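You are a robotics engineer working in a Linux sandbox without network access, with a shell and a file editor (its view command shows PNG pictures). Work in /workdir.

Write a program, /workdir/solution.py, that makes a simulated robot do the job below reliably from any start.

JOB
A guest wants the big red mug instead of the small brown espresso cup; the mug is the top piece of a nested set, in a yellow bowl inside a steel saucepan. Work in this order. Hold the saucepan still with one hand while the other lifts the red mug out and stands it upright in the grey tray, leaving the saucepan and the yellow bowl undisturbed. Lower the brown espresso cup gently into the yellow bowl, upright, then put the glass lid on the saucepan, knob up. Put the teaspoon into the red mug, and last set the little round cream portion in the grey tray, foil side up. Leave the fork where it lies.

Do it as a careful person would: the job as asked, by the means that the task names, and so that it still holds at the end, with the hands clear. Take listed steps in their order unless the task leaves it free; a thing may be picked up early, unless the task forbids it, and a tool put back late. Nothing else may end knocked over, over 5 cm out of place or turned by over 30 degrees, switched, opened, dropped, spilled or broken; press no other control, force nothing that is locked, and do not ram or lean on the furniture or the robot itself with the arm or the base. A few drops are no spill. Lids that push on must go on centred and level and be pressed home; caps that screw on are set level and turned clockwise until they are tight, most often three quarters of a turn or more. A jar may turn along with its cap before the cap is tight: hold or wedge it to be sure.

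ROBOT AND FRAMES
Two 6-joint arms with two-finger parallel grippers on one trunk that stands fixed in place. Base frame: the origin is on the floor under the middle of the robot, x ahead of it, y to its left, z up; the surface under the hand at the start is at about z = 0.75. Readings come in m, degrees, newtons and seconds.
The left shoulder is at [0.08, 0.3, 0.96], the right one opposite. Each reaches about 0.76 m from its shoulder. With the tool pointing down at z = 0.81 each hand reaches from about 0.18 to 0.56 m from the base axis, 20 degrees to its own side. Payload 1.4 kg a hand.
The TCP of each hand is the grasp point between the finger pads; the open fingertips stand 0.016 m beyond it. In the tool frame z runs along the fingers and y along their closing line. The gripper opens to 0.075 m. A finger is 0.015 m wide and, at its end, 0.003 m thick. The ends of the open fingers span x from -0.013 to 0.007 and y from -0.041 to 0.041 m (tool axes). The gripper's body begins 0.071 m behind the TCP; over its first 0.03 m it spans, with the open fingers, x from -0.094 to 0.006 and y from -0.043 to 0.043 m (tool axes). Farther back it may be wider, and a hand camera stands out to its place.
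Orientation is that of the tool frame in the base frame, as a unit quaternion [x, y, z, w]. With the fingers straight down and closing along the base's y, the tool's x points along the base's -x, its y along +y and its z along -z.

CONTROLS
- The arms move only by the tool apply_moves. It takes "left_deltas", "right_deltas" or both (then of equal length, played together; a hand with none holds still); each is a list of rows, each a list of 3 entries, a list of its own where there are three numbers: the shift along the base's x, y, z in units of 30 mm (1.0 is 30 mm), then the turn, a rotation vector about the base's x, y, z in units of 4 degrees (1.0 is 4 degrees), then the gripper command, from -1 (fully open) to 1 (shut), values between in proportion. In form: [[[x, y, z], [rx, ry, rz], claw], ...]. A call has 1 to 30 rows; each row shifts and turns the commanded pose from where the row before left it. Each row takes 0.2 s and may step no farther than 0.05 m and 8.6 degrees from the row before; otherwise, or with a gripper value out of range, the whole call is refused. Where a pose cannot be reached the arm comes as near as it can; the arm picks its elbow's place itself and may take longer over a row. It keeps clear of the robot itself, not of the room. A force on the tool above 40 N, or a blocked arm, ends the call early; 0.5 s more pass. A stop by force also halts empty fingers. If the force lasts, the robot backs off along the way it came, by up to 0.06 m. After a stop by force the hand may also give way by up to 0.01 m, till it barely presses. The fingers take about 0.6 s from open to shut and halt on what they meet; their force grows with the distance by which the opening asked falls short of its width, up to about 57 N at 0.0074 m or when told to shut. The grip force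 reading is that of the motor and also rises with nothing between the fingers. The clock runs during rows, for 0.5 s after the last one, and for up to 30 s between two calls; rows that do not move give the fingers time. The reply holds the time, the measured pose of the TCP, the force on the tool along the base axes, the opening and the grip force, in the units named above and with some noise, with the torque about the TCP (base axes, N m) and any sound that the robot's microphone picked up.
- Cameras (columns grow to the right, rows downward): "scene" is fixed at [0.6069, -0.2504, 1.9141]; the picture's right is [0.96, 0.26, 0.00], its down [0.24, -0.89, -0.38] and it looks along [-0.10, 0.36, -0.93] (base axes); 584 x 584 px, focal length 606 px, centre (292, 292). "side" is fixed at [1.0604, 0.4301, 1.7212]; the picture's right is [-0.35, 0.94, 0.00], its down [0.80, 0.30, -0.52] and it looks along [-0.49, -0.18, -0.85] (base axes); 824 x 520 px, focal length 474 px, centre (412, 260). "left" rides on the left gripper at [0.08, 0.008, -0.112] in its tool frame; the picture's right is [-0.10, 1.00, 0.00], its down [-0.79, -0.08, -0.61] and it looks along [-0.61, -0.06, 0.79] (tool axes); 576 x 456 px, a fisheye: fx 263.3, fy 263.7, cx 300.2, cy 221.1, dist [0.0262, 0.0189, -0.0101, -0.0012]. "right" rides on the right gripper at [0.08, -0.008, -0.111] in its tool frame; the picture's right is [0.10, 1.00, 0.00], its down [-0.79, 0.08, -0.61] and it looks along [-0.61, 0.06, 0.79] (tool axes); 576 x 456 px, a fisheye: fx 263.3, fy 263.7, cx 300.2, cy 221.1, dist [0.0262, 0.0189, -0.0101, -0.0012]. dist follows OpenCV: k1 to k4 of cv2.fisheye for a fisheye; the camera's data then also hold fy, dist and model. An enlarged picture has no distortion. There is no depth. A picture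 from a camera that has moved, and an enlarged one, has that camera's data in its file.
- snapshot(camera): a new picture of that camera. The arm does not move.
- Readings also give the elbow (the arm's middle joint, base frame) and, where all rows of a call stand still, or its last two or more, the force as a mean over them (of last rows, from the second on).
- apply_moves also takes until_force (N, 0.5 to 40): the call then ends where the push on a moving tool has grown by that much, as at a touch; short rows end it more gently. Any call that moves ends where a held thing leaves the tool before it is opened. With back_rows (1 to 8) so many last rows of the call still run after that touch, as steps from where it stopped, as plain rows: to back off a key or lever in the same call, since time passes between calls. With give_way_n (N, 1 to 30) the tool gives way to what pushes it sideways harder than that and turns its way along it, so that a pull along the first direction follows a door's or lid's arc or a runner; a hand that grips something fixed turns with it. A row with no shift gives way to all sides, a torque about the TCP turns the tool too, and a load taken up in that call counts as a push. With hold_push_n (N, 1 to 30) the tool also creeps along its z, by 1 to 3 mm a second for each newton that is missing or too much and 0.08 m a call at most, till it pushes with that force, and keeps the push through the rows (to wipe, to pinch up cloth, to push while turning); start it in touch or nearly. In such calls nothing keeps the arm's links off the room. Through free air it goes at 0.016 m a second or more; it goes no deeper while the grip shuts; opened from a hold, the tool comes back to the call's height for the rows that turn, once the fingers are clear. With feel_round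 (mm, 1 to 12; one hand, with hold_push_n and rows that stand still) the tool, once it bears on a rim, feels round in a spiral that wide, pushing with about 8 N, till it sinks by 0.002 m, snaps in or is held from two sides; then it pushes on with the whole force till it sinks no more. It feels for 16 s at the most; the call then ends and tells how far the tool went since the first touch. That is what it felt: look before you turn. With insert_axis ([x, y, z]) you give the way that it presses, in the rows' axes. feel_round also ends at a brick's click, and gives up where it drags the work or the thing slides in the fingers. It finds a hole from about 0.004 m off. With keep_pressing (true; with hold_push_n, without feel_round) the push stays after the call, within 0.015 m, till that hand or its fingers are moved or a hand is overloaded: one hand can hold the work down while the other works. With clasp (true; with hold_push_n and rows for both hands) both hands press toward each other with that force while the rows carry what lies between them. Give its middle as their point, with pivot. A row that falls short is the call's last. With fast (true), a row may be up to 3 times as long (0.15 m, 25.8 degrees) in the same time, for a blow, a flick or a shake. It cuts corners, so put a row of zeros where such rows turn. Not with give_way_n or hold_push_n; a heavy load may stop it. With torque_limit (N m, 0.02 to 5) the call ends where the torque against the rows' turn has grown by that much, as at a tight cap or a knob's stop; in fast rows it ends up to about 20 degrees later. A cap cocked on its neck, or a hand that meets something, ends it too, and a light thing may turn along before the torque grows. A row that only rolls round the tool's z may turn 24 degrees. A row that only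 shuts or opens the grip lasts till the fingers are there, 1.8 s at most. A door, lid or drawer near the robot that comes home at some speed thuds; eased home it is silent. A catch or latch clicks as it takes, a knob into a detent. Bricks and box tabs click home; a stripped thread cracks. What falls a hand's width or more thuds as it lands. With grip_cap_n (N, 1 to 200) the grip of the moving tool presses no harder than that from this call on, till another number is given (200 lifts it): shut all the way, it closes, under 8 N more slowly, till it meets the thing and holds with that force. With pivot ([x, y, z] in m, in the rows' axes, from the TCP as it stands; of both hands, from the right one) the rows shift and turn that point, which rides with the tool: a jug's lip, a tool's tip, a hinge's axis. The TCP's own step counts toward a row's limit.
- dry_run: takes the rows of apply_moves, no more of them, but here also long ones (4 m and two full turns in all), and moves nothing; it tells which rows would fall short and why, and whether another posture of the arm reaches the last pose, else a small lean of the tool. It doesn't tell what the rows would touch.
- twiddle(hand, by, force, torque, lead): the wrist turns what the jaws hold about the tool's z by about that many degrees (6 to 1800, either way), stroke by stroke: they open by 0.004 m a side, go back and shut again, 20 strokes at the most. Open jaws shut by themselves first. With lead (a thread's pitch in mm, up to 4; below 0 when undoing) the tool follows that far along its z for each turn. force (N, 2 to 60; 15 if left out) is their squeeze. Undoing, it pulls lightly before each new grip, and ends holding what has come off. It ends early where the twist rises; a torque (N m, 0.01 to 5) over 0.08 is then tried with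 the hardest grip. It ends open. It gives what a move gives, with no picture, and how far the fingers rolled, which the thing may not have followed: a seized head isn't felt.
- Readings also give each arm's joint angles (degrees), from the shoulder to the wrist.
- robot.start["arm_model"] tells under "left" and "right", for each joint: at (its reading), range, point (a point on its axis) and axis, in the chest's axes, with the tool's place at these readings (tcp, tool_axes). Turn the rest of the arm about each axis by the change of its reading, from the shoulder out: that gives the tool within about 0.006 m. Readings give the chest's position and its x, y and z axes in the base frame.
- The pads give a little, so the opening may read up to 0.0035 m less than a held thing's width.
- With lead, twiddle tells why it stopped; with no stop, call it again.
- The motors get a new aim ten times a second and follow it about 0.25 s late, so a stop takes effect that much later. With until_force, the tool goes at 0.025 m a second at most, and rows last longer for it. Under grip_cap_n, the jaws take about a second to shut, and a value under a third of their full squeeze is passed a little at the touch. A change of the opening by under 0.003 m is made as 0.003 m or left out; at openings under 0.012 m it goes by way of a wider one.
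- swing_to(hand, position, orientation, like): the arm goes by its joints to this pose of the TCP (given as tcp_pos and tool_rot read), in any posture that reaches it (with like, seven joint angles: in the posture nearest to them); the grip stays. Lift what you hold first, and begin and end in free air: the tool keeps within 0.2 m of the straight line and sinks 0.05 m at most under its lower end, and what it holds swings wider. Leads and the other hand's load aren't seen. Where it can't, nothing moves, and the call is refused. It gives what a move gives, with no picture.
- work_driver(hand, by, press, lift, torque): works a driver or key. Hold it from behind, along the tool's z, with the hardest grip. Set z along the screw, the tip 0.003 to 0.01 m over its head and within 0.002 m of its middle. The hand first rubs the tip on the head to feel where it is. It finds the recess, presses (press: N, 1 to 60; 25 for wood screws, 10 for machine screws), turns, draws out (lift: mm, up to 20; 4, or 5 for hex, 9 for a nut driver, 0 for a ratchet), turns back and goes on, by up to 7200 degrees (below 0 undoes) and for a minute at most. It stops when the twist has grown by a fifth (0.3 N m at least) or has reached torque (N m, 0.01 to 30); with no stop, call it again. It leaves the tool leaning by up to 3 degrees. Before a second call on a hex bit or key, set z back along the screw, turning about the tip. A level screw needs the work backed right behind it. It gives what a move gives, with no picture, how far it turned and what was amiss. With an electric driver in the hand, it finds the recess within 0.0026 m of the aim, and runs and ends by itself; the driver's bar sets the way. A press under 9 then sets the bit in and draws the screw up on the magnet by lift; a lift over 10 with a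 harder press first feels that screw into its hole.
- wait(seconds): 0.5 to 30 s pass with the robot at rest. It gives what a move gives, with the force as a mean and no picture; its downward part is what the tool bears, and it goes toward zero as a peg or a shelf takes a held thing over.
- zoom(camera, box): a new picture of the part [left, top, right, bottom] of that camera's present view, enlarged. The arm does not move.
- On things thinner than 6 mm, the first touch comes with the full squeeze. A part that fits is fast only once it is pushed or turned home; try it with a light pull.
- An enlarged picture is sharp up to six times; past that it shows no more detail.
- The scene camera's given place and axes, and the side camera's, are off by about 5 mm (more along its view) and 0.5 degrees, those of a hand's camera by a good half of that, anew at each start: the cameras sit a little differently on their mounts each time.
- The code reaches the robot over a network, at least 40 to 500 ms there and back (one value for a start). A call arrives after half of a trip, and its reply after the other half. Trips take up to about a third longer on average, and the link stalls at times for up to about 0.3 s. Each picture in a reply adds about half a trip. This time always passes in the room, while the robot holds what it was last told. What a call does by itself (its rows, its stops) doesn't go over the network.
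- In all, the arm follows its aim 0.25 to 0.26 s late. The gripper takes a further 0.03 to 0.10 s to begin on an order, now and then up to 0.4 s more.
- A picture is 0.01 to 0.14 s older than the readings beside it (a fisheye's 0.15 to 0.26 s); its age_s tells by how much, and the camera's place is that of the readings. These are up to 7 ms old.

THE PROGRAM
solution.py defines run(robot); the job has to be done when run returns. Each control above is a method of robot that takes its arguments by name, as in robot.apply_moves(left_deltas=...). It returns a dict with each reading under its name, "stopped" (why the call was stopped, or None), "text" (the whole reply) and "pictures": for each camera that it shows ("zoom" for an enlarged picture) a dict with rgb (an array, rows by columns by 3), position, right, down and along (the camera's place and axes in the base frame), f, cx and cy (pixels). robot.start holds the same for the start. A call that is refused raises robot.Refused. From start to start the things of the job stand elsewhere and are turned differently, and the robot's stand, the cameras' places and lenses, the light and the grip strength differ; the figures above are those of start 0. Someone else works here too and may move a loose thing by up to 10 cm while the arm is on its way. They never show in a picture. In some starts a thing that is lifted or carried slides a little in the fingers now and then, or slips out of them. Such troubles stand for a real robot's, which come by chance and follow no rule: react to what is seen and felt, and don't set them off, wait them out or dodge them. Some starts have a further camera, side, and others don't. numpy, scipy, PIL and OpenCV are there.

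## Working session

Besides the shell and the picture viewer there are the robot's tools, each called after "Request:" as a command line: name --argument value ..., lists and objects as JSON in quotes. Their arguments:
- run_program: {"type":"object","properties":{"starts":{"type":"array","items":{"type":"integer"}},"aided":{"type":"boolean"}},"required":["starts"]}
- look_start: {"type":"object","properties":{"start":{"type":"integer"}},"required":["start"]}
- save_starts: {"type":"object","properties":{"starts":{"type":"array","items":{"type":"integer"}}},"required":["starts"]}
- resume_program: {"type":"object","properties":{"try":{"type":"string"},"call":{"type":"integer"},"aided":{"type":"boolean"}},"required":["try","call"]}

Start 0 reads:
time: 0.0
left_tcp_pos: [0.3972, 0.2994, 0.8852]
left_tool_rot: [0.004, 1.0, -0.001, 0.0]
left_ft_force: [-0.5, 0.2, -0.3]
left_wrist_torque: [0.0, 0.02, 0.0]
left_gripper_width: 0.075
left_grasp_force: 0.1
left_joint angles: [0.1, 26.7, 0.0, 93.2, 60.0, 89.9, -0.3]
left_elbow: [0.1991, 0.2999, 1.1958]
right_tcp_pos: [0.3942, -0.3004, 0.8844]
right_tool_rot: [0.0, 1.0, 0.003, -0.007]
right_ft_force: [-0.6, 0.0, -0.1]
right_wrist_torque: [0.01, 0.03, 0.01]
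right_gripper_width: 0.075
right_grasp_force: 0.1
right_joint angles: [-0.2, 26.9, 0.0, 93.3, 60.6, 89.6, -0.2]
right_elbow: [0.1988, -0.301, 1.1961]
chest position: [-0.0001, 0.0001, 0.96]
chest axes: [[1.0, 0.0, 0.0], [0.0, 1.0, 0.0], [0.0, 0.0, 1.0]]
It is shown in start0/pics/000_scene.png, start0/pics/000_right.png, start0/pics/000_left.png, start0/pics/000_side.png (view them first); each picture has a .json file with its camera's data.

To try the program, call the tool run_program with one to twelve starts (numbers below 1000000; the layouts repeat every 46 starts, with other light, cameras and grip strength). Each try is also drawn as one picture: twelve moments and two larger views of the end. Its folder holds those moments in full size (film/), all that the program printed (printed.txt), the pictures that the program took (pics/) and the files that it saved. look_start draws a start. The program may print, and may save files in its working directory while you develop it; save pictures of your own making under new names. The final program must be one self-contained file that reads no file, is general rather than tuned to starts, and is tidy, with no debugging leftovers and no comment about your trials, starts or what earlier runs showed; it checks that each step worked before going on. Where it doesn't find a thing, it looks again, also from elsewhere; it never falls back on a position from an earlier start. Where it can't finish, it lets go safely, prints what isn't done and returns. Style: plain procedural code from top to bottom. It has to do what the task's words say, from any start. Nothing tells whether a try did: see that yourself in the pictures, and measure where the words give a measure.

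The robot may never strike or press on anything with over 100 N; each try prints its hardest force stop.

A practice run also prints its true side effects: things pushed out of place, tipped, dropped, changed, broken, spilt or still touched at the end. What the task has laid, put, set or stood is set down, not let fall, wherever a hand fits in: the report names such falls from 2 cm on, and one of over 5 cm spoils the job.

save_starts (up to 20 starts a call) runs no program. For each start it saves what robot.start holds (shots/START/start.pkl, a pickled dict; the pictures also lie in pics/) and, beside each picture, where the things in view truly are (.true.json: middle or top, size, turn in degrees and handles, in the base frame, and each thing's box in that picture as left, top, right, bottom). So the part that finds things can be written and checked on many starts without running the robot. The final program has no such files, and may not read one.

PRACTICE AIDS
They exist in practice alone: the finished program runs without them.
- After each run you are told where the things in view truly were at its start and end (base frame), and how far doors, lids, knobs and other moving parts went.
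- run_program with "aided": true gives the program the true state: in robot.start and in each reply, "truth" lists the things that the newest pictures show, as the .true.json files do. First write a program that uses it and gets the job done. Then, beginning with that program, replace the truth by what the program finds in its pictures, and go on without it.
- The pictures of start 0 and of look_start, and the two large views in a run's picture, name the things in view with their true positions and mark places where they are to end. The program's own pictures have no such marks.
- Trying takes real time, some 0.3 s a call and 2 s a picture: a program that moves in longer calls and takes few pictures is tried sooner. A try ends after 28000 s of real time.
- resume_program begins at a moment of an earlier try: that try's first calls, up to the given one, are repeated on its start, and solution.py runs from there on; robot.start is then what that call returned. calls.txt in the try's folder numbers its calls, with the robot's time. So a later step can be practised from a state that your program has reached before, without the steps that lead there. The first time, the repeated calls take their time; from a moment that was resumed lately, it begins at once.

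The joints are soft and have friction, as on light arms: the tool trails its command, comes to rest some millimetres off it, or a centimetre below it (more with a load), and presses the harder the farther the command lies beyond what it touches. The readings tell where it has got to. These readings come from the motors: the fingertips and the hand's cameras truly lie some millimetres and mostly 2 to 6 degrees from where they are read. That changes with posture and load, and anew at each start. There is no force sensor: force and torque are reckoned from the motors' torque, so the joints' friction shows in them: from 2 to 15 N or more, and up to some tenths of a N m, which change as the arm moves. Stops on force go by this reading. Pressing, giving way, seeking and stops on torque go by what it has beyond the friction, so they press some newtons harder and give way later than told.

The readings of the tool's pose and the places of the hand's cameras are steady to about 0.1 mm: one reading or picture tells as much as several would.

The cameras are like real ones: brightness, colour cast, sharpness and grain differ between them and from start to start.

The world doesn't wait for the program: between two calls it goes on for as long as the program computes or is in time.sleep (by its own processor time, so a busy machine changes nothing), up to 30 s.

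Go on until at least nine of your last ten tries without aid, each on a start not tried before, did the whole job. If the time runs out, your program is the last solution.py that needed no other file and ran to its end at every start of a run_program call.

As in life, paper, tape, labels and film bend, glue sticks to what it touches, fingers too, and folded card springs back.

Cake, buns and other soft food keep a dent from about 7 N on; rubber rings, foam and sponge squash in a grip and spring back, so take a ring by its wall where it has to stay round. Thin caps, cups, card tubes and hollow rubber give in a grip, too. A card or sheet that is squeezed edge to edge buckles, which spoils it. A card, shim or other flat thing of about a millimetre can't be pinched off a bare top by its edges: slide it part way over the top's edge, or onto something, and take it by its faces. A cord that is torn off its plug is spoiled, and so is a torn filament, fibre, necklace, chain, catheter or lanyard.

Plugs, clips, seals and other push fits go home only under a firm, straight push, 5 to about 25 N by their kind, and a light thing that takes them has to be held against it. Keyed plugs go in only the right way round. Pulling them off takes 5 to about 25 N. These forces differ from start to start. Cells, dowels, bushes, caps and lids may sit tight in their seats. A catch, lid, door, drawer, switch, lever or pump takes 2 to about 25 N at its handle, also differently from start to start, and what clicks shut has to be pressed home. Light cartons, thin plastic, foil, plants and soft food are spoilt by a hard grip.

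```bash
cd /workdir; ls -laR . | head -50; nproc; free -g; python3 -c "import numpy, scipy, cv2, PIL; print(numpy.__version__, scipy.__version__, cv2.__version__, PIL.__version__)"; python3 --version; pip list 2>/dev/null
```

```text
.:
total 16
drwxr-xr-x  4 agent agent 4096 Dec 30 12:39 .
drwxr-xr-x 22 root  root  4096 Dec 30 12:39 ..
drwxr-xr-x  2 agent agent 4096 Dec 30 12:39 pics
drwxr-xr-x  3 agent agent 4096 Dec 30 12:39 start0

./pics:
total 8
drwxr-xr-x 2 agent agent 4096 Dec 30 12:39 .
drwxr-xr-x 4 agent agent 4096 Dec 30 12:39 ..

./start0:
total 12
drwxr-xr-x 3 agent agent 4096 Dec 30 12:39 .
drwxr-xr-x 4 agent agent 4096 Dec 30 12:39 ..
drwxr-xr-x 2 agent agent 4096 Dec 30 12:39 pics

./start0/pics:
total 1808
drwxr-xr-x 2 agent agent   4096 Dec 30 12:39 .
drwxr-xr-x 3 agent agent   4096 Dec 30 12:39 ..
-rw-r--r-- 1 agent agent    277 Jan  1  1970 000_left.json
-rw-r--r-- 1 agent agent 402549 Jan  1  1970 000_left.png
-rw-r--r-- 1 agent agent    276 Jan  1  1970 000_right.json
-rw-r--r-- 1 agent agent 335258 Jan  1  1970 000_right.png
-rw-r--r-- 1 agent agent    198 Jan  1  1970 000_scene.json
-rw-r--r-- 1 agent agent 457828 Jan  1  1970 000_scene.png
-rw-r--r-- 1 agent agent    197 Jan  1  1970 000_side.json
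-rw-r--r-- 1 agent agent 622748 Jan  1  1970 000_side.png
2
               total        used        free      shared  buff/cache   available
Mem:               3           0           3           0           0           3
Swap:              0           0           0
2.3.5 1.16.1 4.12.0 12.3.0
Python 3.13.15
```

View /workdir/start0/pics/000_scene.png

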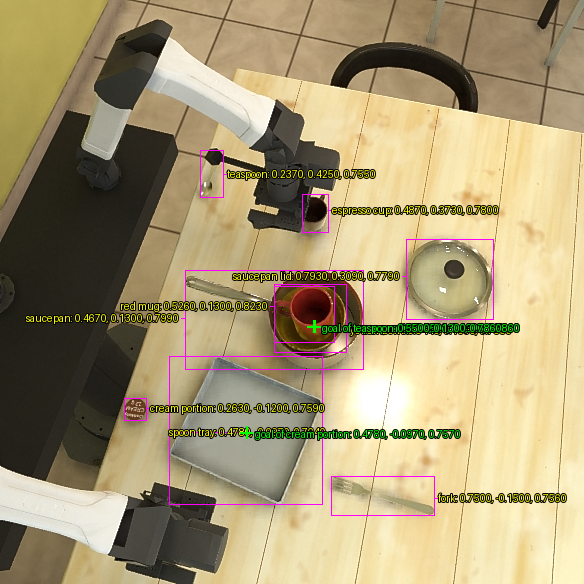

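View /workdir/start0/pics/000_right.png

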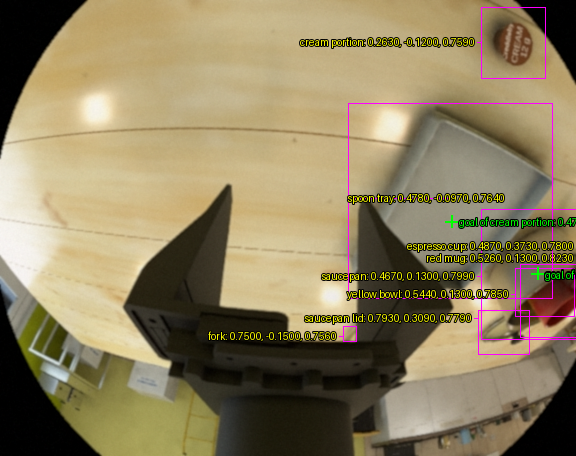

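View /workdir/start0/pics/000_left.png

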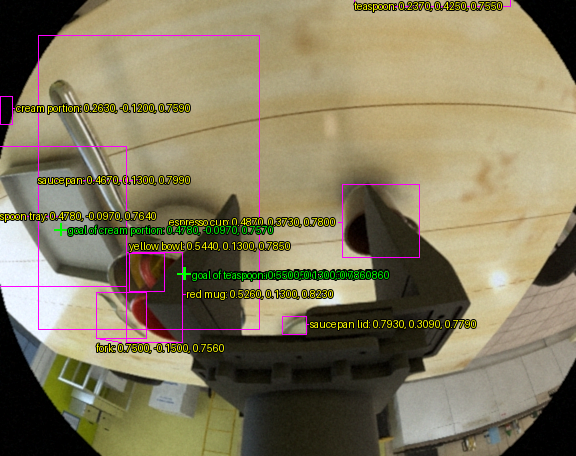

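View /workdir/start0/pics/000_side.png

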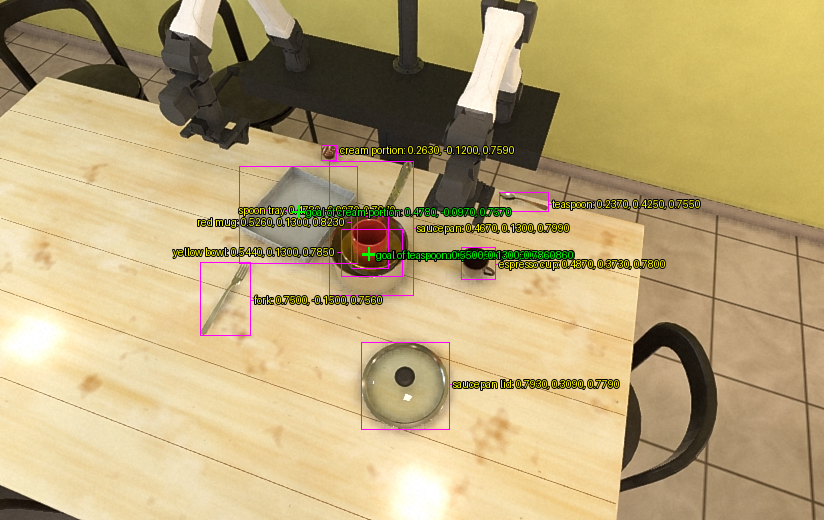

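Request:
save_starts --starts '[0,1,2,3,4,5,6,7,8,9,10,11,12,13,14,15,16,17,18,19]'

```text
shots/0: start.pkl, pics/000_scene.true.json, pics/000_right.true.json, pics/000_left.true.json, pics/000_side.true.json
shots/1: start.pkl, pics/000_scene.true.json, pics/000_right.true.json, pics/000_left.true.json, pics/000_side.true.json
shots/2: start.pkl, pics/000_scene.true.json, pics/000_right.true.json, pics/000_left.true.json, pics/000_side.true.json
shots/3: start.pkl, pics/000_scene.true.json, pics/000_right.true.json, pics/000_left.true.json, pics/000_side.true.json
shots/4: start.pkl, pics/000_scene.true.json, pics/000_right.true.json, pics/000_left.true.json, pics/000_side.true.json
shots/5: start.pkl, pics/000_scene.true.json, pics/000_right.true.json, pics/000_left.true.json, pics/000_side.true.json
shots/6: start.pkl, pics/000_scene.true.json, pics/000_right.true.json, pics/000_left.true.json, pics/000_side.true.json
shots/7: start.pkl, pics/000_scene.true.json, pics/000_right.true.json, pics/000_left.true.json, pics/000_side.true.json
shots/8: start.pkl, pics/000_scene.true.json, pics/000_right.true.json, pics/000_left.true.json, pics/000_side.true.json
shots/9: start.pkl, pics/000_scene.true.json, pics/000_right.true.json, pics/000_left.true.json, pics/000_side.true.json
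shots/10: start.pkl, pics/000_scene.true.json, pics/000_right.true.json, pics/000_left.true.json, pics/000_side.true.json
shots/11: start.pkl, pics/000_scene.true.json, pics/000_right.true.json, pics/000_left.true.json, pics/000_side.true.json
shots/12: start.pkl, pics/000_scene.true.json, pics/000_right.true.json, pics/000_left.true.json, pics/000_side.true.json
shots/13: start.pkl, pics/000_scene.true.json, pics/000_right.true.json, pics/000_left.true.json, pics/000_side.true.json
shots/14: start.pkl, pics/000_scene.true.json, pics/000_right.true.json, pics/000_left.true.json, pics/000_side.true.json
shots/15: start.pkl, pics/000_scene.true.json, pics/000_right.true.json, pics/000_left.true.json, pics/000_side.true.json
shots/16: start.pkl, pics/000_scene.true.json, pics/000_right.true.json, pics/000_left.true.json, pics/000_side.true.json
shots/17: start.pkl, pics/000_scene.true.json, pics/000_right.true.json, pics/000_left.true.json, pics/000_side.true.json
shots/18: start.pkl, pics/000_scene.true.json, pics/000_right.true.json, pics/000_left.true.json, pics/000_side.true.json
shots/19: start.pkl, pics/000_scene.true.json, pics/000_right.true.json, pics/000_left.true.json, pics/000_side.true.json
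```

```bash
cd /workdir; cat start0/pics/*.json; ls -R shots | head -40
```

```text
{"position": [0.3178, 0.3079, 0.9968], "right": [0.1045, 0.9945, -0.0003], "down": [0.7861, -0.0824, 0.6127], "along": [0.6093, -0.0642, -0.7903], "f": 263.3, "cx": 300.2, "cy": 221.1, "fy": 263.7, "dist": [0.0262, 0.0189, -0.0101, -0.0012], "model": "fisheye", "age_s": 0.251}{"position": [0.3147, -0.3098, 0.9968], "right": [-0.0983, 0.9951, 0.0087], "down": [0.7952, 0.0733, 0.6019], "along": [0.5983, 0.0661, -0.7985], "f": 263.3, "cx": 300.2, "cy": 221.1, "fy": 263.7, "dist": [0.0262, 0.0189, -0.0101, -0.0012], "model": "fisheye", "age_s": 0.228}{"position": [0.6069, -0.2504, 1.9141], "right": [0.9649, 0.2628, 0.0], "down": [0.2435, -0.8941, -0.3759], "along": [-0.0988, 0.3627, -0.9267], "f": 605.7, "cx": 292.0, "cy": 292.0, "age_s": 0.019}{"position": [1.0604, 0.4301, 1.7212], "right": [-0.3499, 0.9368, 0.0], "down": [0.8001, 0.2988, -0.5201], "along": [-0.4872, -0.182, -0.8541], "f": 473.7, "cx": 412.0, "cy": 260.0, "age_s": 0.027}shots:
0
1
10
11
12
13
14
15
16
17
18
19
2
3
4
5
6
7
8
9

shots/0:
pics
start.pkl

shots/0/pics:
000_left.json
000_left.png
000_left.true.json
000_right.json
000_right.png
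000_right.true.json
000_scene.json
000_scene.png
000_scene.true.json
000_side.json
000_side.png
000_side.true.json
```

```bash
cd /workdir; cat shots/0/pics/000_scene.true.json; echo; python3 -c "
import pickle
s=pickle.load(open('shots/0/start.pkl','rb'))
for k,v in s.items():
    if k=='pictures':
        for c,p in v.items(): print(c,{a:(b if a!='rgb' else b.shape) for a,b in p.items()})
    else: print(k,v)
"
```

```text
{"time_s": 0.0, "things": [{"name": "saucepan", "centre": [0.467, 0.13, 0.799], "size": [0.344, 0.178, 0.097], "yaw": 180.0, "tilt": 0, "foot_top_z": [0.75, 0.847], "handles": [[0.357, 0.13, 0.835]], "box": [185, 270, 363, 369]}, {"name": "red mug", "centre": [0.526, 0.13, 0.823], "size": [0.117, 0.078, 0.095], "yaw": -180.0, "tilt": 7, "foot_top_z": [0.768, 0.877], "handles": [[0.475, 0.13, 0.823]], "box": [274, 286, 334, 342]}, {"name": "spoon tray", "centre": [0.478, -0.097, 0.764], "size": [0.204, 0.225, 0.028], "yaw": -98.0, "tilt": 0, "foot_top_z": [0.75, 0.778], "box": [169, 356, 322, 504]}, {"name": "yellow bowl", "centre": [0.544, 0.13, 0.785], "size": [0.14, 0.136, 0.061], "yaw": -180.0, "tilt": 12, "foot_top_z": [0.741, 0.83], "box": [274, 284, 346, 352]}, {"name": "espresso cup", "centre": [0.487, 0.373, 0.78], "size": [0.088, 0.062, 0.06], "yaw": 75.0, "tilt": 0, "foot_top_z": [0.75, 0.81], "box": [302, 194, 328, 232]}, {"name": "saucepan lid", "centre": [0.793, 0.309, 0.779], "size": [0.18, 0.18, 0.058], "yaw": 56.0, "tilt": 0, "foot_top_z": [0.75, 0.808], "handles": [[0.793, 0.309, 0.802]], "box": [406, 239, 493, 319]}, {"name": "teaspoon", "centre": [0.237, 0.425, 0.755], "size": [0.129, 0.027, 0.009], "yaw": -89.0, "tilt": 0, "foot_top_z": [0.75, 0.759], "box": [200, 150, 223, 197]}, {"name": "cream portion", "centre": [0.263, -0.12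, 0.759], "size": [0.042, 0.04, 0.019], "yaw": -172.0, "tilt": 0, "foot_top_z": [0.75, 0.769], "box": [124, 398, 146, 420]}, {"name": "fork", "centre": [0.75, -0.15, 0.756], "size": [0.19, 0.024, 0.012], "yaw": -180.0, "tilt": 0, "foot_top_z": [0.75, 0.762], "box": [331, 476, 434, 515]}]}
stopped None
text time: 0.0
left_tcp_pos: [0.3972, 0.2994, 0.8852]
left_tool_rot: [0.004, 1.0, -0.001, 0.0]
left_ft_force: [-0.5, 0.2, -0.3]
left_wrist_torque: [0.0, 0.02, 0.0]
left_gripper_width: 0.075
left_grasp_force: 0.1
left_joint angles: [0.1, 26.7, 0.0, 93.2, 60.0, 89.9, -0.3]
left_elbow: [0.1991, 0.2999, 1.1958]
right_tcp_pos: [0.3942, -0.3004, 0.8844]
right_tool_rot: [0.0, 1.0, 0.003, -0.007]
right_ft_force: [-0.6, 0.0, -0.1]
right_wrist_torque: [0.01, 0.03, 0.01]
right_gripper_width: 0.075
right_grasp_force: 0.1
right_joint angles: [-0.2, 26.9, 0.0, 93.3, 60.6, 89.6, -0.2]
right_elbow: [0.1988, -0.301, 1.1961]
chest position: [-0.0001, 0.0001, 0.96]
chest axes: [[1.0, 0.0, 0.0], [0.0, 1.0, 0.0], [0.0, 0.0, 1.0]]
time 0.0
left_tcp_pos [0.3972, 0.2994, 0.8852]
left_tool_rot [0.004, 1.0, -0.001, 0.0]
left_ft_force [-0.5, 0.2, -0.3]
left_wrist_torque [0.0, 0.02, 0.0]
left_gripper_width 0.075
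left_grasp_force 0.1
left_joint angles [0.1, 26.7, 0.0, 93.2, 60.0, 89.9, -0.3]
left_elbow [0.1991, 0.2999, 1.1958]
right_tcp_pos [0.3942, -0.3004, 0.8844]
right_tool_rot [0.0, 1.0, 0.003, -0.007]
right_ft_force [-0.6, 0.0, -0.1]
right_wrist_torque [0.01, 0.03, 0.01]
right_gripper_width 0.075
right_grasp_force 0.1
right_joint angles [-0.2, 26.9, 0.0, 93.3, 60.6, 89.6, -0.2]
right_elbow [0.1988, -0.301, 1.1961]
chest position [-0.0001, 0.0001, 0.96]
chest axes [[1.0, 0.0, 0.0], [0.0, 1.0, 0.0], [0.0, 0.0, 1.0]]
scene {'position': array([ 0.6069, -0.2504,  1.9141]), 'right': array([0.9649, 0.2628, 0.    ]), 'down': array([ 0.2435, -0.8941, -0.3759]), 'along': array([-0.0988,  0.3627, -0.9267]), 'f': 605.7, 'cx': 292.0, 'cy': 292.0, 'age_s': 0.019, 'rgb': (584, 584, 3)}
right {'position': array([ 0.3147, -0.3098,  0.9968]), 'right': array([-0.0983,  0.9951,  0.0087]), 'down': array([0.7952, 0.0733, 0.6019]), 'along': array([ 0.5983,  0.0661, -0.7985]), 'f': 263.3, 'cx': 300.2, 'cy': 221.1, 'fy': 263.7, 'dist': array([ 0.0262,  0.0189, -0.0101, -0.0012]), 'model': 'fisheye', 'age_s': 0.228, 'rgb': (456, 576, 3)}
left {'position': array([0.3178, 0.3079, 0.9968]), 'right': array([ 1.045e-01,  9.945e-01, -3.000e-04]), 'down': array([ 0.7861, -0.0824,  0.6127]), 'along': array([ 0.6093, -0.0642, -0.7903]), 'f': 263.3, 'cx': 300.2, 'cy': 221.1, 'fy': 263.7, 'dist': array([ 0.0262,  0.0189, -0.0101, -0.0012]), 'model': 'fisheye', 'age_s': 0.251, 'rgb': (456, 576, 3)}
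side {'position': array([1.0604, 0.4301, 1.7212]), 'right': array([-0.3499,  0.9368,  0.    ]), 'down': array([ 0.8001,  0.2988, -0.5201]), 'along': array([-0.4872, -0.182 , -0.8541]), 'f': 473.7, 'cx': 412.0, 'cy': 260.0, 'age_s': 0.027, 'rgb': (520, 824, 3)}
arm_model {'left': {'at': [0.13, 26.72, 0.0, 93.24, 60.0, 89.94, -0.33], 'range': [[-148.0, 173.0], [-88.0, 118.0], [0.0, 0.0], [2.0, 175.0], [-88.0, 88.0], [2.0, 178.0], [-118.0, 118.0]], 'point': [[0.06, 0.3, -0.0409], [0.08, 0.2999, 0.0], [0.08, 0.2999, 0.0], [0.1987, 0.2997, 0.2358], [0.4409, 0.2991, 0.1655], [0.4805, 0.2991, 0.0915], [0.441, 0.2991, 0.0562]], 'axis': [[0.0, 0.0, -1.0], [0.0022, 1.0, 0.0], [0.0, 0.0, 0.0], [0.0022, 1.0, 0.0], [0.0022, 1.0, 0.0], [1.0, -0.0022, 0.0008], [-0.0008, 0.001, 1.0]], 'slides': [False, False, False, False, False, False, False], 'tcp': [0.3971, 0.2993, -0.0749], 'tool_axes': [[-1.0, 0.008, -0.0009], [0.008, 1.0, -0.001], [0.0008, -0.001, -1.0]]}, 'right': {'at': [-0.23, 26.87, 0.0, 93.32, 60.57, 89.61, -0.24], 'range': [[-148.0, 173.0], [-88.0, 118.0], [0.0, 0.0], [2.0, 175.0], [-88.0, 88.0], [2.0, 178.0], [-118.0, 118.0]], 'point': [[0.06, -0.3, -0.0409], [0.08, -0.3001, 0.0], [0.08, -0.3001, 0.0], [0.1993, -0.3005, 0.2355], [0.4413, -0.3015, 0.1642], [0.4798, -0.3017, 0.0897], [0.4398, -0.3013, 0.0549]], 'axis': [[0.0, 0.0, 1.0], [0.004, 1.0, 0.0], [0.0, 0.0, 0.0], [0.004, 1.0, 0.0], [0.004, 1.0, 0.0], [-0.9999, 0.004, 0.0133], [-0.0132, 0.0068, -0.9999]], 'slides': [False, False, False, False, False, False, False], 'tcp': [0.3941, -0.3004, -0.0755], 'tool_axes': [[-0.9999, -0.0002, 0.0132], [-0.0001, 1.0, 0.0068], [-0.0132, 0.0068, -0.9999]]}}
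```

Request:
save_starts --starts '[20,21,22,23,24,25,26,27,28,29,30,31,32,33,34,35,36,37,38,39]'

```text
shots/20: start.pkl, pics/000_scene.true.json, pics/000_right.true.json, pics/000_left.true.json, pics/000_side.true.json
shots/21: start.pkl, pics/000_scene.true.json, pics/000_right.true.json, pics/000_left.true.json, pics/000_side.true.json
shots/22: start.pkl, pics/000_scene.true.json, pics/000_right.true.json, pics/000_left.true.json, pics/000_side.true.json
shots/23: start.pkl, pics/000_scene.true.json, pics/000_right.true.json, pics/000_left.true.json, pics/000_side.true.json
shots/24: start.pkl, pics/000_scene.true.json, pics/000_right.true.json, pics/000_left.true.json, pics/000_side.true.json
shots/25: start.pkl, pics/000_scene.true.json, pics/000_right.true.json, pics/000_left.true.json, pics/000_side.true.json
shots/26: start.pkl, pics/000_scene.true.json, pics/000_right.true.json, pics/000_left.true.json, pics/000_side.true.json
shots/27: start.pkl, pics/000_scene.true.json, pics/000_right.true.json, pics/000_left.true.json, pics/000_side.true.json
shots/28: start.pkl, pics/000_scene.true.json, pics/000_right.true.json, pics/000_left.true.json, pics/000_side.true.json
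shots/29: start.pkl, pics/000_scene.true.json, pics/000_right.true.json, pics/000_left.true.json, pics/000_side.true.json
shots/30: start.pkl, pics/000_scene.true.json, pics/000_right.true.json, pics/000_left.true.json, pics/000_side.true.json
shots/31: start.pkl, pics/000_scene.true.json, pics/000_right.true.json, pics/000_left.true.json, pics/000_side.true.json
shots/32: start.pkl, pics/000_scene.true.json, pics/000_right.true.json, pics/000_left.true.json, pics/000_side.true.json
shots/33: start.pkl, pics/000_scene.true.json, pics/000_right.true.json, pics/000_left.true.json, pics/000_side.true.json
shots/34: start.pkl, pics/000_scene.true.json, pics/000_right.true.json, pics/000_left.true.json, pics/000_side.true.json
shots/35: start.pkl, pics/000_scene.true.json, pics/000_right.true.json, pics/000_left.true.json, pics/000_side.true.json
shots/36: start.pkl, pics/000_scene.true.json, pics/000_right.true.json, pics/000_left.true.json, pics/000_side.true.json
shots/37: start.pkl, pics/000_scene.true.json, pics/000_right.true.json, pics/000_left.true.json, pics/000_side.true.json
shots/38: start.pkl, pics/000_scene.true.json, pics/000_right.true.json, pics/000_left.true.json, pics/000_side.true.json
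shots/39: start.pkl, pics/000_scene.true.json, pics/000_right.true.json, pics/000_left.true.json, pics/000_side.true.json
```

Request:
save_starts --starts '[40,41,42,43,44,45,46,47,48,49,50,51,52,53,54,55,56,57,58,59]'

```text
shots/40: start.pkl, pics/000_scene.true.json, pics/000_right.true.json, pics/000_left.true.json, pics/000_side.true.json
shots/41: start.pkl, pics/000_scene.true.json, pics/000_right.true.json, pics/000_left.true.json, pics/000_side.true.json
shots/42: start.pkl, pics/000_scene.true.json, pics/000_right.true.json, pics/000_left.true.json, pics/000_side.true.json
shots/43: start.pkl, pics/000_scene.true.json, pics/000_right.true.json, pics/000_left.true.json, pics/000_side.true.json
shots/44: start.pkl, pics/000_scene.true.json, pics/000_right.true.json, pics/000_left.true.json, pics/000_side.true.json
shots/45: start.pkl, pics/000_scene.true.json, pics/000_right.true.json, pics/000_left.true.json, pics/000_side.true.json
shots/46: start.pkl, pics/000_scene.true.json, pics/000_right.true.json, pics/000_left.true.json, pics/000_side.true.json
shots/47: start.pkl, pics/000_scene.true.json, pics/000_right.true.json, pics/000_left.true.json, pics/000_side.true.json
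shots/48: start.pkl, pics/000_scene.true.json, pics/000_right.true.json, pics/000_left.true.json, pics/000_side.true.json
shots/49: start.pkl, pics/000_scene.true.json, pics/000_right.true.json, pics/000_left.true.json, pics/000_side.true.json
shots/50: start.pkl, pics/000_scene.true.json, pics/000_right.true.json, pics/000_left.true.json, pics/000_side.true.json
shots/51: start.pkl, pics/000_scene.true.json, pics/000_right.true.json, pics/000_left.true.json, pics/000_side.true.json
shots/52: start.pkl, pics/000_scene.true.json, pics/000_right.true.json, pics/000_left.true.json, pics/000_side.true.json
shots/53: start.pkl, pics/000_scene.true.json, pics/000_right.true.json, pics/000_left.true.json, pics/000_side.true.json
shots/54: start.pkl, pics/000_scene.true.json, pics/000_right.true.json, pics/000_left.true.json, pics/000_side.true.json
shots/55: start.pkl, pics/000_scene.true.json, pics/000_right.true.json, pics/000_left.true.json, pics/000_side.true.json
shots/56: start.pkl, pics/000_scene.true.json, pics/000_right.true.json, pics/000_left.true.json, pics/000_side.true.json
shots/57: start.pkl, pics/000_scene.true.json, pics/000_right.true.json, pics/000_left.true.json, pics/000_side.true.json
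shots/58: start.pkl, pics/000_scene.true.json, pics/000_right.true.json, pics/000_left.true.json, pics/000_side.true.json
shots/59: start.pkl, pics/000_scene.true.json, pics/000_right.true.json, pics/000_left.true.json, pics/000_side.true.json
```

```bash
cd /workdir; mkdir -p dev; cat > dev/tab.py <<'E'
import json,glob,pickle,numpy as np
names=['saucepan','red mug','yellow bowl','spoon tray','espresso cup','saucepan lid','teaspoon','cream portion','fork']
T={}
for s in range(60):
    d={}
    for f in glob.glob(f'shots/{s}/pics/*.true.json'):
        for t in json.load(open(f))['things']: d[t['name']]=t
    T[s]=d
alln=set(n for s in T for n in T[s]); print(alln)
for n in names:
    print('==',n)
    for s in range(48):
        t=T[s].get(n)
        if t: print(s,t['centre'],t['size'],t['yaw'],t['tilt'],t['foot_top_z'],t.get('handles',''))
        else: print(s,None)
E
python3 dev/tab.py > dev/tab.txt; sed -n 1,150p dev/tab.txt
```

```text
{'yellow bowl', 'fork', 'teaspoon', 'spoon tray', 'saucepan lid', 'cream portion', 'espresso cup', 'red mug', 'saucepan'}
== saucepan
0 [0.467, 0.13, 0.799] [0.344, 0.178, 0.097] 180.0 0 [0.75, 0.847] [[0.357, 0.13, 0.835]]
1 [0.517, 0.18, 0.799] [0.344, 0.178, 0.097] 180.0 0 [0.75, 0.847] [[0.407, 0.18, 0.835]]
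2 [0.517, 0.13, 0.799] [0.344, 0.178, 0.097] 180.0 0 [0.75, 0.847] [[0.407, 0.13, 0.835]]
3 [0.467, 0.13, 0.799] [0.344, 0.178, 0.097] 180.0 0 [0.75, 0.847] [[0.357, 0.13, 0.835]]
4 [0.467, 0.13, 0.799] [0.344, 0.178, 0.097] 180.0 0 [0.75, 0.847] [[0.357, 0.13, 0.835]]
5 [0.467, 0.18, 0.799] [0.344, 0.178, 0.097] 180.0 0 [0.75, 0.847] [[0.357, 0.18, 0.835]]
6 [0.467, 0.13, 0.799] [0.344, 0.178, 0.097] 180.0 0 [0.75, 0.847] [[0.357, 0.13, 0.835]]
7 [0.467, 0.13, 0.799] [0.344, 0.178, 0.097] 180.0 0 [0.75, 0.847] [[0.357, 0.13, 0.835]]
8 [0.417, 0.18, 0.799] [0.344, 0.178, 0.097] 180.0 0 [0.75, 0.847] [[0.307, 0.18, 0.835]]
9 [0.467, 0.13, 0.799] [0.344, 0.178, 0.097] 180.0 0 [0.75, 0.847] [[0.357, 0.13, 0.835]]
10 [0.467, 0.13, 0.799] [0.344, 0.178, 0.097] 180.0 0 [0.75, 0.847] [[0.357, 0.13, 0.835]]
11 [0.467, 0.13, 0.799] [0.344, 0.178, 0.097] 180.0 0 [0.75, 0.847] [[0.357, 0.13, 0.835]]
12 [0.417, 0.18, 0.799] [0.344, 0.178, 0.097] 180.0 0 [0.75, 0.847] [[0.307, 0.18, 0.835]]
13 [0.467, 0.13, 0.799] [0.344, 0.178, 0.097] 180.0 0 [0.75, 0.847] [[0.357, 0.13, 0.835]]
14 [0.467, 0.13, 0.799] [0.344, 0.178, 0.097] 180.0 0 [0.75, 0.847] [[0.357, 0.13, 0.835]]
15 [0.467, 0.13, 0.799] [0.344, 0.178, 0.097] 180.0 0 [0.75, 0.847] [[0.357, 0.13, 0.835]]
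16 [0.467, 0.13, 0.799] [0.344, 0.178, 0.097] 180.0 0 [0.75, 0.847] [[0.357, 0.13, 0.835]]
17 [0.467, 0.18, 0.799] [0.344, 0.178, 0.097] 180.0 0 [0.75, 0.847] [[0.357, 0.18, 0.835]]
18 [0.517, 0.18, 0.799] [0.344, 0.178, 0.097] 180.0 0 [0.75, 0.847] [[0.407, 0.18, 0.835]]
19 [0.467, 0.18, 0.799] [0.344, 0.178, 0.097] 180.0 0 [0.75, 0.847] [[0.357, 0.18, 0.835]]
20 [0.367, 0.23, 0.799] [0.344, 0.178, 0.097] 180.0 0 [0.75, 0.847] [[0.257, 0.23, 0.835]]
21 [0.467, 0.13, 0.799] [0.344, 0.178, 0.097] 180.0 0 [0.75, 0.847] [[0.357, 0.13, 0.835]]
22 [0.467, 0.13, 0.799] [0.344, 0.178, 0.097] 180.0 0 [0.75, 0.847] [[0.357, 0.13, 0.835]]
23 [0.467, 0.13, 0.799] [0.344, 0.178, 0.097] 180.0 0 [0.75, 0.847] [[0.357, 0.13, 0.835]]
24 [0.467, 0.13, 0.799] [0.344, 0.178, 0.097] 180.0 0 [0.75, 0.847] [[0.357, 0.13, 0.835]]
25 [0.467, 0.13, 0.799] [0.344, 0.178, 0.097] 180.0 0 [0.75, 0.847] [[0.357, 0.13, 0.835]]
26 [0.517, 0.13, 0.799] [0.344, 0.178, 0.097] 180.0 0 [0.75, 0.847] [[0.407, 0.13, 0.835]]
27 [0.467, 0.18, 0.799] [0.344, 0.178, 0.097] 180.0 0 [0.75, 0.847] [[0.357, 0.18, 0.835]]
28 [0.467, 0.13, 0.799] [0.344, 0.178, 0.097] 180.0 0 [0.75, 0.847] [[0.357, 0.13, 0.835]]
29 [0.467, 0.13, 0.799] [0.344, 0.178, 0.097] 180.0 0 [0.75, 0.847] [[0.357, 0.13, 0.835]]
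30 [0.467, 0.18, 0.799] [0.344, 0.178, 0.097] 180.0 0 [0.75, 0.847] [[0.357, 0.18, 0.835]]
31 [0.467, 0.13, 0.799] [0.344, 0.178, 0.097] 180.0 0 [0.75, 0.847] [[0.357, 0.13, 0.835]]
32 [0.417, 0.18, 0.799] [0.344, 0.178, 0.097] 180.0 0 [0.75, 0.847] [[0.307, 0.18, 0.835]]
33 [0.417, 0.18, 0.799] [0.344, 0.178, 0.097] 180.0 0 [0.75, 0.847] [[0.307, 0.18, 0.835]]
34 [0.467, 0.13, 0.799] [0.344, 0.178, 0.097] 180.0 0 [0.75, 0.847] [[0.357, 0.13, 0.835]]
35 [0.417, 0.18, 0.799] [0.344, 0.178, 0.097] 180.0 0 [0.75, 0.847] [[0.307, 0.18, 0.835]]
36 [0.467, 0.13, 0.799] [0.344, 0.178, 0.097] 180.0 0 [0.75, 0.847] [[0.357, 0.13, 0.835]]
37 [0.467, 0.13, 0.799] [0.344, 0.178, 0.097] 180.0 0 [0.75, 0.847] [[0.357, 0.13, 0.835]]
38 [0.467, 0.13, 0.799] [0.344, 0.178, 0.097] 180.0 0 [0.75, 0.847] [[0.357, 0.13, 0.835]]
39 [0.467, 0.13, 0.799] [0.344, 0.178, 0.097] 180.0 0 [0.75, 0.847] [[0.357, 0.13, 0.835]]
40 [0.467, 0.13, 0.799] [0.344, 0.178, 0.097] 180.0 0 [0.75, 0.847] [[0.357, 0.13, 0.835]]
41 [0.517, 0.13, 0.799] [0.344, 0.178, 0.097] 180.0 0 [0.75, 0.847] [[0.407, 0.13, 0.835]]
42 [0.467, 0.13, 0.799] [0.344, 0.178, 0.097] 180.0 0 [0.75, 0.847] [[0.357, 0.13, 0.835]]
43 [0.467, 0.13, 0.799] [0.344, 0.178, 0.097] 180.0 0 [0.75, 0.847] [[0.357, 0.13, 0.835]]
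44 [0.467, 0.13, 0.799] [0.344, 0.178, 0.097] 180.0 0 [0.75, 0.847] [[0.357, 0.13, 0.835]]
45 [0.467, 0.13, 0.799] [0.344, 0.178, 0.097] 180.0 0 [0.75, 0.847] [[0.357, 0.13, 0.835]]
46 [0.467, 0.13, 0.799] [0.344, 0.178, 0.097] 180.0 0 [0.75, 0.847] [[0.357, 0.13, 0.835]]
47 [0.517, 0.18, 0.799] [0.344, 0.178, 0.097] 180.0 0 [0.75, 0.847] [[0.407, 0.18, 0.835]]
== red mug
0 [0.526, 0.13, 0.823] [0.117, 0.078, 0.095] -180.0 7 [0.768, 0.877] [[0.475, 0.13, 0.823]]
1 [0.576, 0.18, 0.823] [0.117, 0.078, 0.095] -180.0 7 [0.768, 0.877] [[0.525, 0.18, 0.823]]
2 [0.576, 0.13, 0.823] [0.117, 0.078, 0.095] -180.0 7 [0.768, 0.877] [[0.525, 0.13, 0.823]]
3 [0.526, 0.13, 0.823] [0.117, 0.078, 0.095] -180.0 7 [0.768, 0.877] [[0.475, 0.13, 0.823]]
4 [0.526, 0.13, 0.823] [0.117, 0.078, 0.095] -180.0 7 [0.768, 0.877] [[0.475, 0.13, 0.823]]
5 [0.526, 0.18, 0.823] [0.117, 0.078, 0.095] -180.0 7 [0.768, 0.877] [[0.475, 0.18, 0.823]]
6 [0.526, 0.13, 0.823] [0.117, 0.078, 0.095] -180.0 7 [0.768, 0.877] [[0.475, 0.13, 0.823]]
7 [0.526, 0.13, 0.823] [0.117, 0.078, 0.095] -180.0 7 [0.768, 0.877] [[0.475, 0.13, 0.823]]
8 [0.476, 0.18, 0.823] [0.117, 0.078, 0.095] -180.0 7 [0.768, 0.877] [[0.425, 0.18, 0.823]]
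9 [0.526, 0.13, 0.823] [0.117, 0.078, 0.095] -180.0 7 [0.768, 0.877] [[0.475, 0.13, 0.823]]
10 [0.526, 0.13, 0.823] [0.117, 0.078, 0.095] -180.0 7 [0.768, 0.877] [[0.475, 0.13, 0.823]]
11 [0.526, 0.13, 0.823] [0.117, 0.078, 0.095] -180.0 7 [0.768, 0.877] [[0.475, 0.13, 0.823]]
12 [0.476, 0.18, 0.823] [0.117, 0.078, 0.095] -180.0 7 [0.768, 0.877] [[0.425, 0.18, 0.823]]
13 [0.526, 0.13, 0.823] [0.117, 0.078, 0.095] -180.0 7 [0.768, 0.877] [[0.475, 0.13, 0.823]]
14 [0.526, 0.13, 0.823] [0.117, 0.078, 0.095] -180.0 7 [0.768, 0.877] [[0.475, 0.13, 0.823]]
15 [0.526, 0.13, 0.823] [0.117, 0.078, 0.095] -180.0 7 [0.768, 0.877] [[0.475, 0.13, 0.823]]
16 [0.526, 0.13, 0.823] [0.117, 0.078, 0.095] -180.0 7 [0.768, 0.877] [[0.475, 0.13, 0.823]]
17 [0.526, 0.18, 0.823] [0.117, 0.078, 0.095] -180.0 7 [0.768, 0.877] [[0.475, 0.18, 0.823]]
18 [0.576, 0.18, 0.823] [0.117, 0.078, 0.095] -180.0 7 [0.768, 0.877] [[0.525, 0.18, 0.823]]
19 [0.526, 0.18, 0.823] [0.117, 0.078, 0.095] -180.0 7 [0.768, 0.877] [[0.475, 0.18, 0.823]]
20 [0.426, 0.23, 0.823] [0.117, 0.078, 0.095] -180.0 7 [0.768, 0.877] [[0.375, 0.23, 0.823]]
21 [0.526, 0.13, 0.823] [0.117, 0.078, 0.095] -180.0 7 [0.768, 0.877] [[0.475, 0.13, 0.823]]
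22 [0.526, 0.13, 0.823] [0.117, 0.078, 0.095] -180.0 7 [0.768, 0.877] [[0.475, 0.13, 0.823]]
23 [0.526, 0.13, 0.823] [0.117, 0.078, 0.095] -180.0 7 [0.768, 0.877] [[0.475, 0.13, 0.823]]
24 [0.526, 0.13, 0.823] [0.117, 0.078, 0.095] -180.0 7 [0.768, 0.877] [[0.475, 0.13, 0.823]]
25 [0.526, 0.13, 0.823] [0.117, 0.078, 0.095] -180.0 7 [0.768, 0.877] [[0.475, 0.13, 0.823]]
26 [0.576, 0.13, 0.823] [0.117, 0.078, 0.095] -180.0 7 [0.768, 0.877] [[0.525, 0.13, 0.823]]
27 [0.526, 0.18, 0.823] [0.117, 0.078, 0.095] -180.0 7 [0.768, 0.877] [[0.475, 0.18, 0.823]]
28 [0.526, 0.13, 0.823] [0.117, 0.078, 0.095] -180.0 7 [0.768, 0.877] [[0.475, 0.13, 0.823]]
29 [0.526, 0.13, 0.823] [0.117, 0.078, 0.095] -180.0 7 [0.768, 0.877] [[0.475, 0.13, 0.823]]
30 [0.526, 0.18, 0.823] [0.117, 0.078, 0.095] -180.0 7 [0.768, 0.877] [[0.475, 0.18, 0.823]]
31 [0.526, 0.13, 0.823] [0.117, 0.078, 0.095] -180.0 7 [0.768, 0.877] [[0.475, 0.13, 0.823]]
32 [0.476, 0.18, 0.823] [0.117, 0.078, 0.095] -180.0 7 [0.768, 0.877] [[0.425, 0.18, 0.823]]
33 [0.476, 0.18, 0.823] [0.117, 0.078, 0.095] -180.0 7 [0.768, 0.877] [[0.425, 0.18, 0.823]]
34 [0.526, 0.13, 0.823] [0.117, 0.078, 0.095] -180.0 7 [0.768, 0.877] [[0.475, 0.13, 0.823]]
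35 [0.476, 0.18, 0.823] [0.117, 0.078, 0.095] -180.0 7 [0.768, 0.877] [[0.425, 0.18, 0.823]]
36 [0.526, 0.13, 0.823] [0.117, 0.078, 0.095] -180.0 7 [0.768, 0.877] [[0.475, 0.13, 0.823]]
37 [0.526, 0.13, 0.823] [0.117, 0.078, 0.095] -180.0 7 [0.768, 0.877] [[0.475, 0.13, 0.823]]
38 [0.526, 0.13, 0.823] [0.117, 0.078, 0.095] -180.0 7 [0.768, 0.877] [[0.475, 0.13, 0.823]]
39 [0.526, 0.13, 0.823] [0.117, 0.078, 0.095] -180.0 7 [0.768, 0.877] [[0.475, 0.13, 0.823]]
40 [0.526, 0.13, 0.823] [0.117, 0.078, 0.095] -180.0 7 [0.768, 0.877] [[0.475, 0.13, 0.823]]
41 [0.576, 0.13, 0.823] [0.117, 0.078, 0.095] -180.0 7 [0.768, 0.877] [[0.525, 0.13, 0.823]]
42 [0.526, 0.13, 0.823] [0.117, 0.078, 0.095] -180.0 7 [0.768, 0.877] [[0.475, 0.13, 0.823]]
43 [0.526, 0.13, 0.823] [0.117, 0.078, 0.095] -180.0 7 [0.768, 0.877] [[0.475, 0.13, 0.823]]
44 [0.526, 0.13, 0.823] [0.117, 0.078, 0.095] -180.0 7 [0.768, 0.877] [[0.475, 0.13, 0.823]]
45 [0.526, 0.13, 0.823] [0.117, 0.078, 0.095] -180.0 7 [0.768, 0.877] [[0.475, 0.13, 0.823]]
46 [0.526, 0.13, 0.823] [0.117, 0.078, 0.095] -180.0 7 [0.768, 0.877] [[0.475, 0.13, 0.823]]
47 [0.576, 0.18, 0.823] [0.117, 0.078, 0.095] -180.0 7 [0.768, 0.877] [[0.525, 0.18, 0.823]]
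== yellow bowl
0 [0.544, 0.13, 0.785] [0.14, 0.136, 0.061] -180.0 12 [0.741, 0.83] 
1 [0.594, 0.18, 0.785] [0.14, 0.136, 0.061] -180.0 12 [0.741, 0.83] 
2 [0.594, 0.13, 0.785] [0.14, 0.136, 0.061] -180.0 12 [0.741, 0.83] 
3 [0.544, 0.13, 0.785] [0.14, 0.136, 0.061] -180.0 12 [0.741, 0.83] 
4 [0.544, 0.13, 0.785] [0.14, 0.136, 0.061] -180.0 12 [0.741, 0.83] 
5 [0.544, 0.18, 0.785] [0.14, 0.136, 0.061] -180.0 12 [0.741, 0.83] 
6 [0.544, 0.13, 0.785] [0.14, 0.136, 0.061] -180.0 12 [0.741, 0.83] 
7 [0.544, 0.13, 0.785] [0.14, 0.136, 0.061] -180.0 12 [0.741, 0.83] 
8 [0.494, 0.18, 0.785] [0.14, 0.136, 0.061] -180.0 12 [0.741, 0.83] 
9 [0.544, 0.13, 0.785] [0.14, 0.136, 0.061] -180.0 12 [0.741, 0.83] 
10 [0.544, 0.13, 0.785] [0.14, 0.136, 0.061] -180.0 12 [0.741, 0.83] 
11 [0.544, 0.13, 0.785] [0.14, 0.136, 0.061] -180.0 12 [0.741, 0.83] 
12 [0.494, 0.18, 0.785] [0.14, 0.136, 0.061] -180.0 12 [0.741, 0.83] 
13 [0.544, 0.13, 0.785] [0.14, 0.136, 0.061] -180.0 12 [0.741, 0.83] 
14 [0.544, 0.13, 0.785] [0.14, 0.136, 0.061] -180.0 12 [0.741, 0.83] 
15 [0.544, 0.13, 0.785] [0.14, 0.136, 0.061] -180.0 12 [0.741, 0.83] 
16 [0.544, 0.13, 0.785] [0.14, 0.136, 0.061] -180.0 12 [0.741, 0.83] 
17 [0.544, 0.18, 0.785] [0.14, 0.136, 0.061] -180.0 12 [0.741, 0.83] 
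18 [0.594, 0.18, 0.785] [0.14, 0.136, 0.061] -180.0 12 [0.741, 0.83] 
19 [0.544, 0.18, 0.785] [0.14, 0.136, 0.061] -180.0 12 [0.741, 0.83] 
20 [0.444, 0.23, 0.785] [0.14, 0.136, 0.061] -180.0 12 [0.741, 0.83] 
21 [0.544, 0.13, 0.785] [0.14, 0.136, 0.061] -180.0 12 [0.741, 0.83] 
22 [0.544, 0.13, 0.785] [0.14, 0.136, 0.061] -180.0 12 [0.741, 0.83] 
23 [0.544, 0.13, 0.785] [0.14, 0.136, 0.061] -180.0 12 [0.741, 0.83] 
24 [0.544, 0.13, 0.785] [0.14, 0.136, 0.061] -180.0 12 [0.741, 0.83] 
25 [0.544, 0.13, 0.785] [0.14, 0.136, 0.061] -180.0 12 [0.741, 0.83] 
26 [0.594, 0.13, 0.785] [0.14, 0.136, 0.061] -180.0 12 [0.741, 0.83] 
27 [0.544, 0.18, 0.785] [0.14, 0.136, 0.061] -180.0 12 [0.741, 0.83] 
28 [0.544, 0.13, 0.785] [0.14, 0.136, 0.061] -180.0 12 [0.741, 0.83] 
29 [0.544, 0.13, 0.785] [0.14, 0.136, 0.061] -180.0 12 [0.741, 0.83] 
30 [0.544, 0.18, 0.785] [0.14, 0.136, 0.061] -180.0 12 [0.741, 0.83] 
31 [0.544, 0.13, 0.785] [0.14, 0.136, 0.061] -180.0 12 [0.741, 0.83] 
32 [0.494, 0.18, 0.785] [0.14, 0.136, 0.061] -180.0 12 [0.741, 0.83] 
33 [0.494, 0.18, 0.785] [0.14, 0.136, 0.061] -180.0 12 [0.741, 0.83] 
34 [0.544, 0.13, 0.785] [0.14, 0.136, 0.061] -180.0 12 [0.741, 0.83] 
35 [0.494, 0.18, 0.785] [0.14, 0.136, 0.061] -180.0 12 [0.741, 0.83] 
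36 [0.544, 0.13, 0.785] [0.14, 0.136, 0.061] -180.0 12 [0.741, 0.83] 
37 [0.544, 0.13, 0.785] [0.14, 0.136, 0.061] -180.0 12 [0.741, 0.83] 
38 [0.544, 0.13, 0.785] [0.14, 0.136, 0.061] -180.0 12 [0.741, 0.83] 
39 [0.544, 0.13, 0.785] [0.14, 0.136, 0.061] -180.0 12 [0.741, 0.83] 
40 [0.544, 0.13, 0.785] [0.14, 0.136, 0.061] -180.0 12 [0.741, 0.83] 
41 [0.594, 0.13, 0.785] [0.14, 0.136, 0.061] -180.0 12 [0.741, 0.83] 
42 [0.544, 0.13, 0.785] [0.14, 0.136, 0.061] -180.0 12 [0.741, 0.83] 
43 [0.544, 0.13, 0.785] [0.14, 0.136, 0.061] -180.0 12 [0.741, 0.83] 
44 [0.544, 0.13, 0.785] [0.14, 0.136, 0.061] -180.0 12 [0.741, 0.83] 
45 [0.544, 0.13, 0.785] [0.14, 0.136, 0.061] -180.0 12 [0.741, 0.83] 
46 [0.544, 0.13, 0.785] [0.14, 0.136, 0.061] -180.0 12 [0.741, 0.83] 
47 [0.594, 0.18, 0.785] [0.14, 0.136, 0.061] -180.0 12 [0.741, 0.83] 
== spoon tray
0 [0.478, -0.097, 0.764] [0.204, 0.225, 0.028] -98.0 0 [0.75, 0.778] 
```

```bash
cd /workdir; cat > dev/mont.py <<'E'
import sys,cv2,numpy as np
for k in range(4):
    ims=[]
    for s in range(k*12,k*12+12):
        im=cv2.imread(f'shots/{s}/pics/000_scene.png')
        im=cv2.resize(im,(480,int(480*im.shape[0]/im.shape[1])),interpolation=cv2.INTER_AREA)
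        c=np.zeros((480,480,3),np.uint8); c[:im.shape[0]]=im[:480]
        cv2.putText(c,str(s),(5,25),0,0.9,(0,0,255),2); ims.append(c)
    cv2.imwrite(f'dev/m{k}.png',np.vstack([np.hstack(ims[i*4:i*4+4]) for i in range(3)]))
E
python3 dev/mont.py
```

```text
(no output)
```

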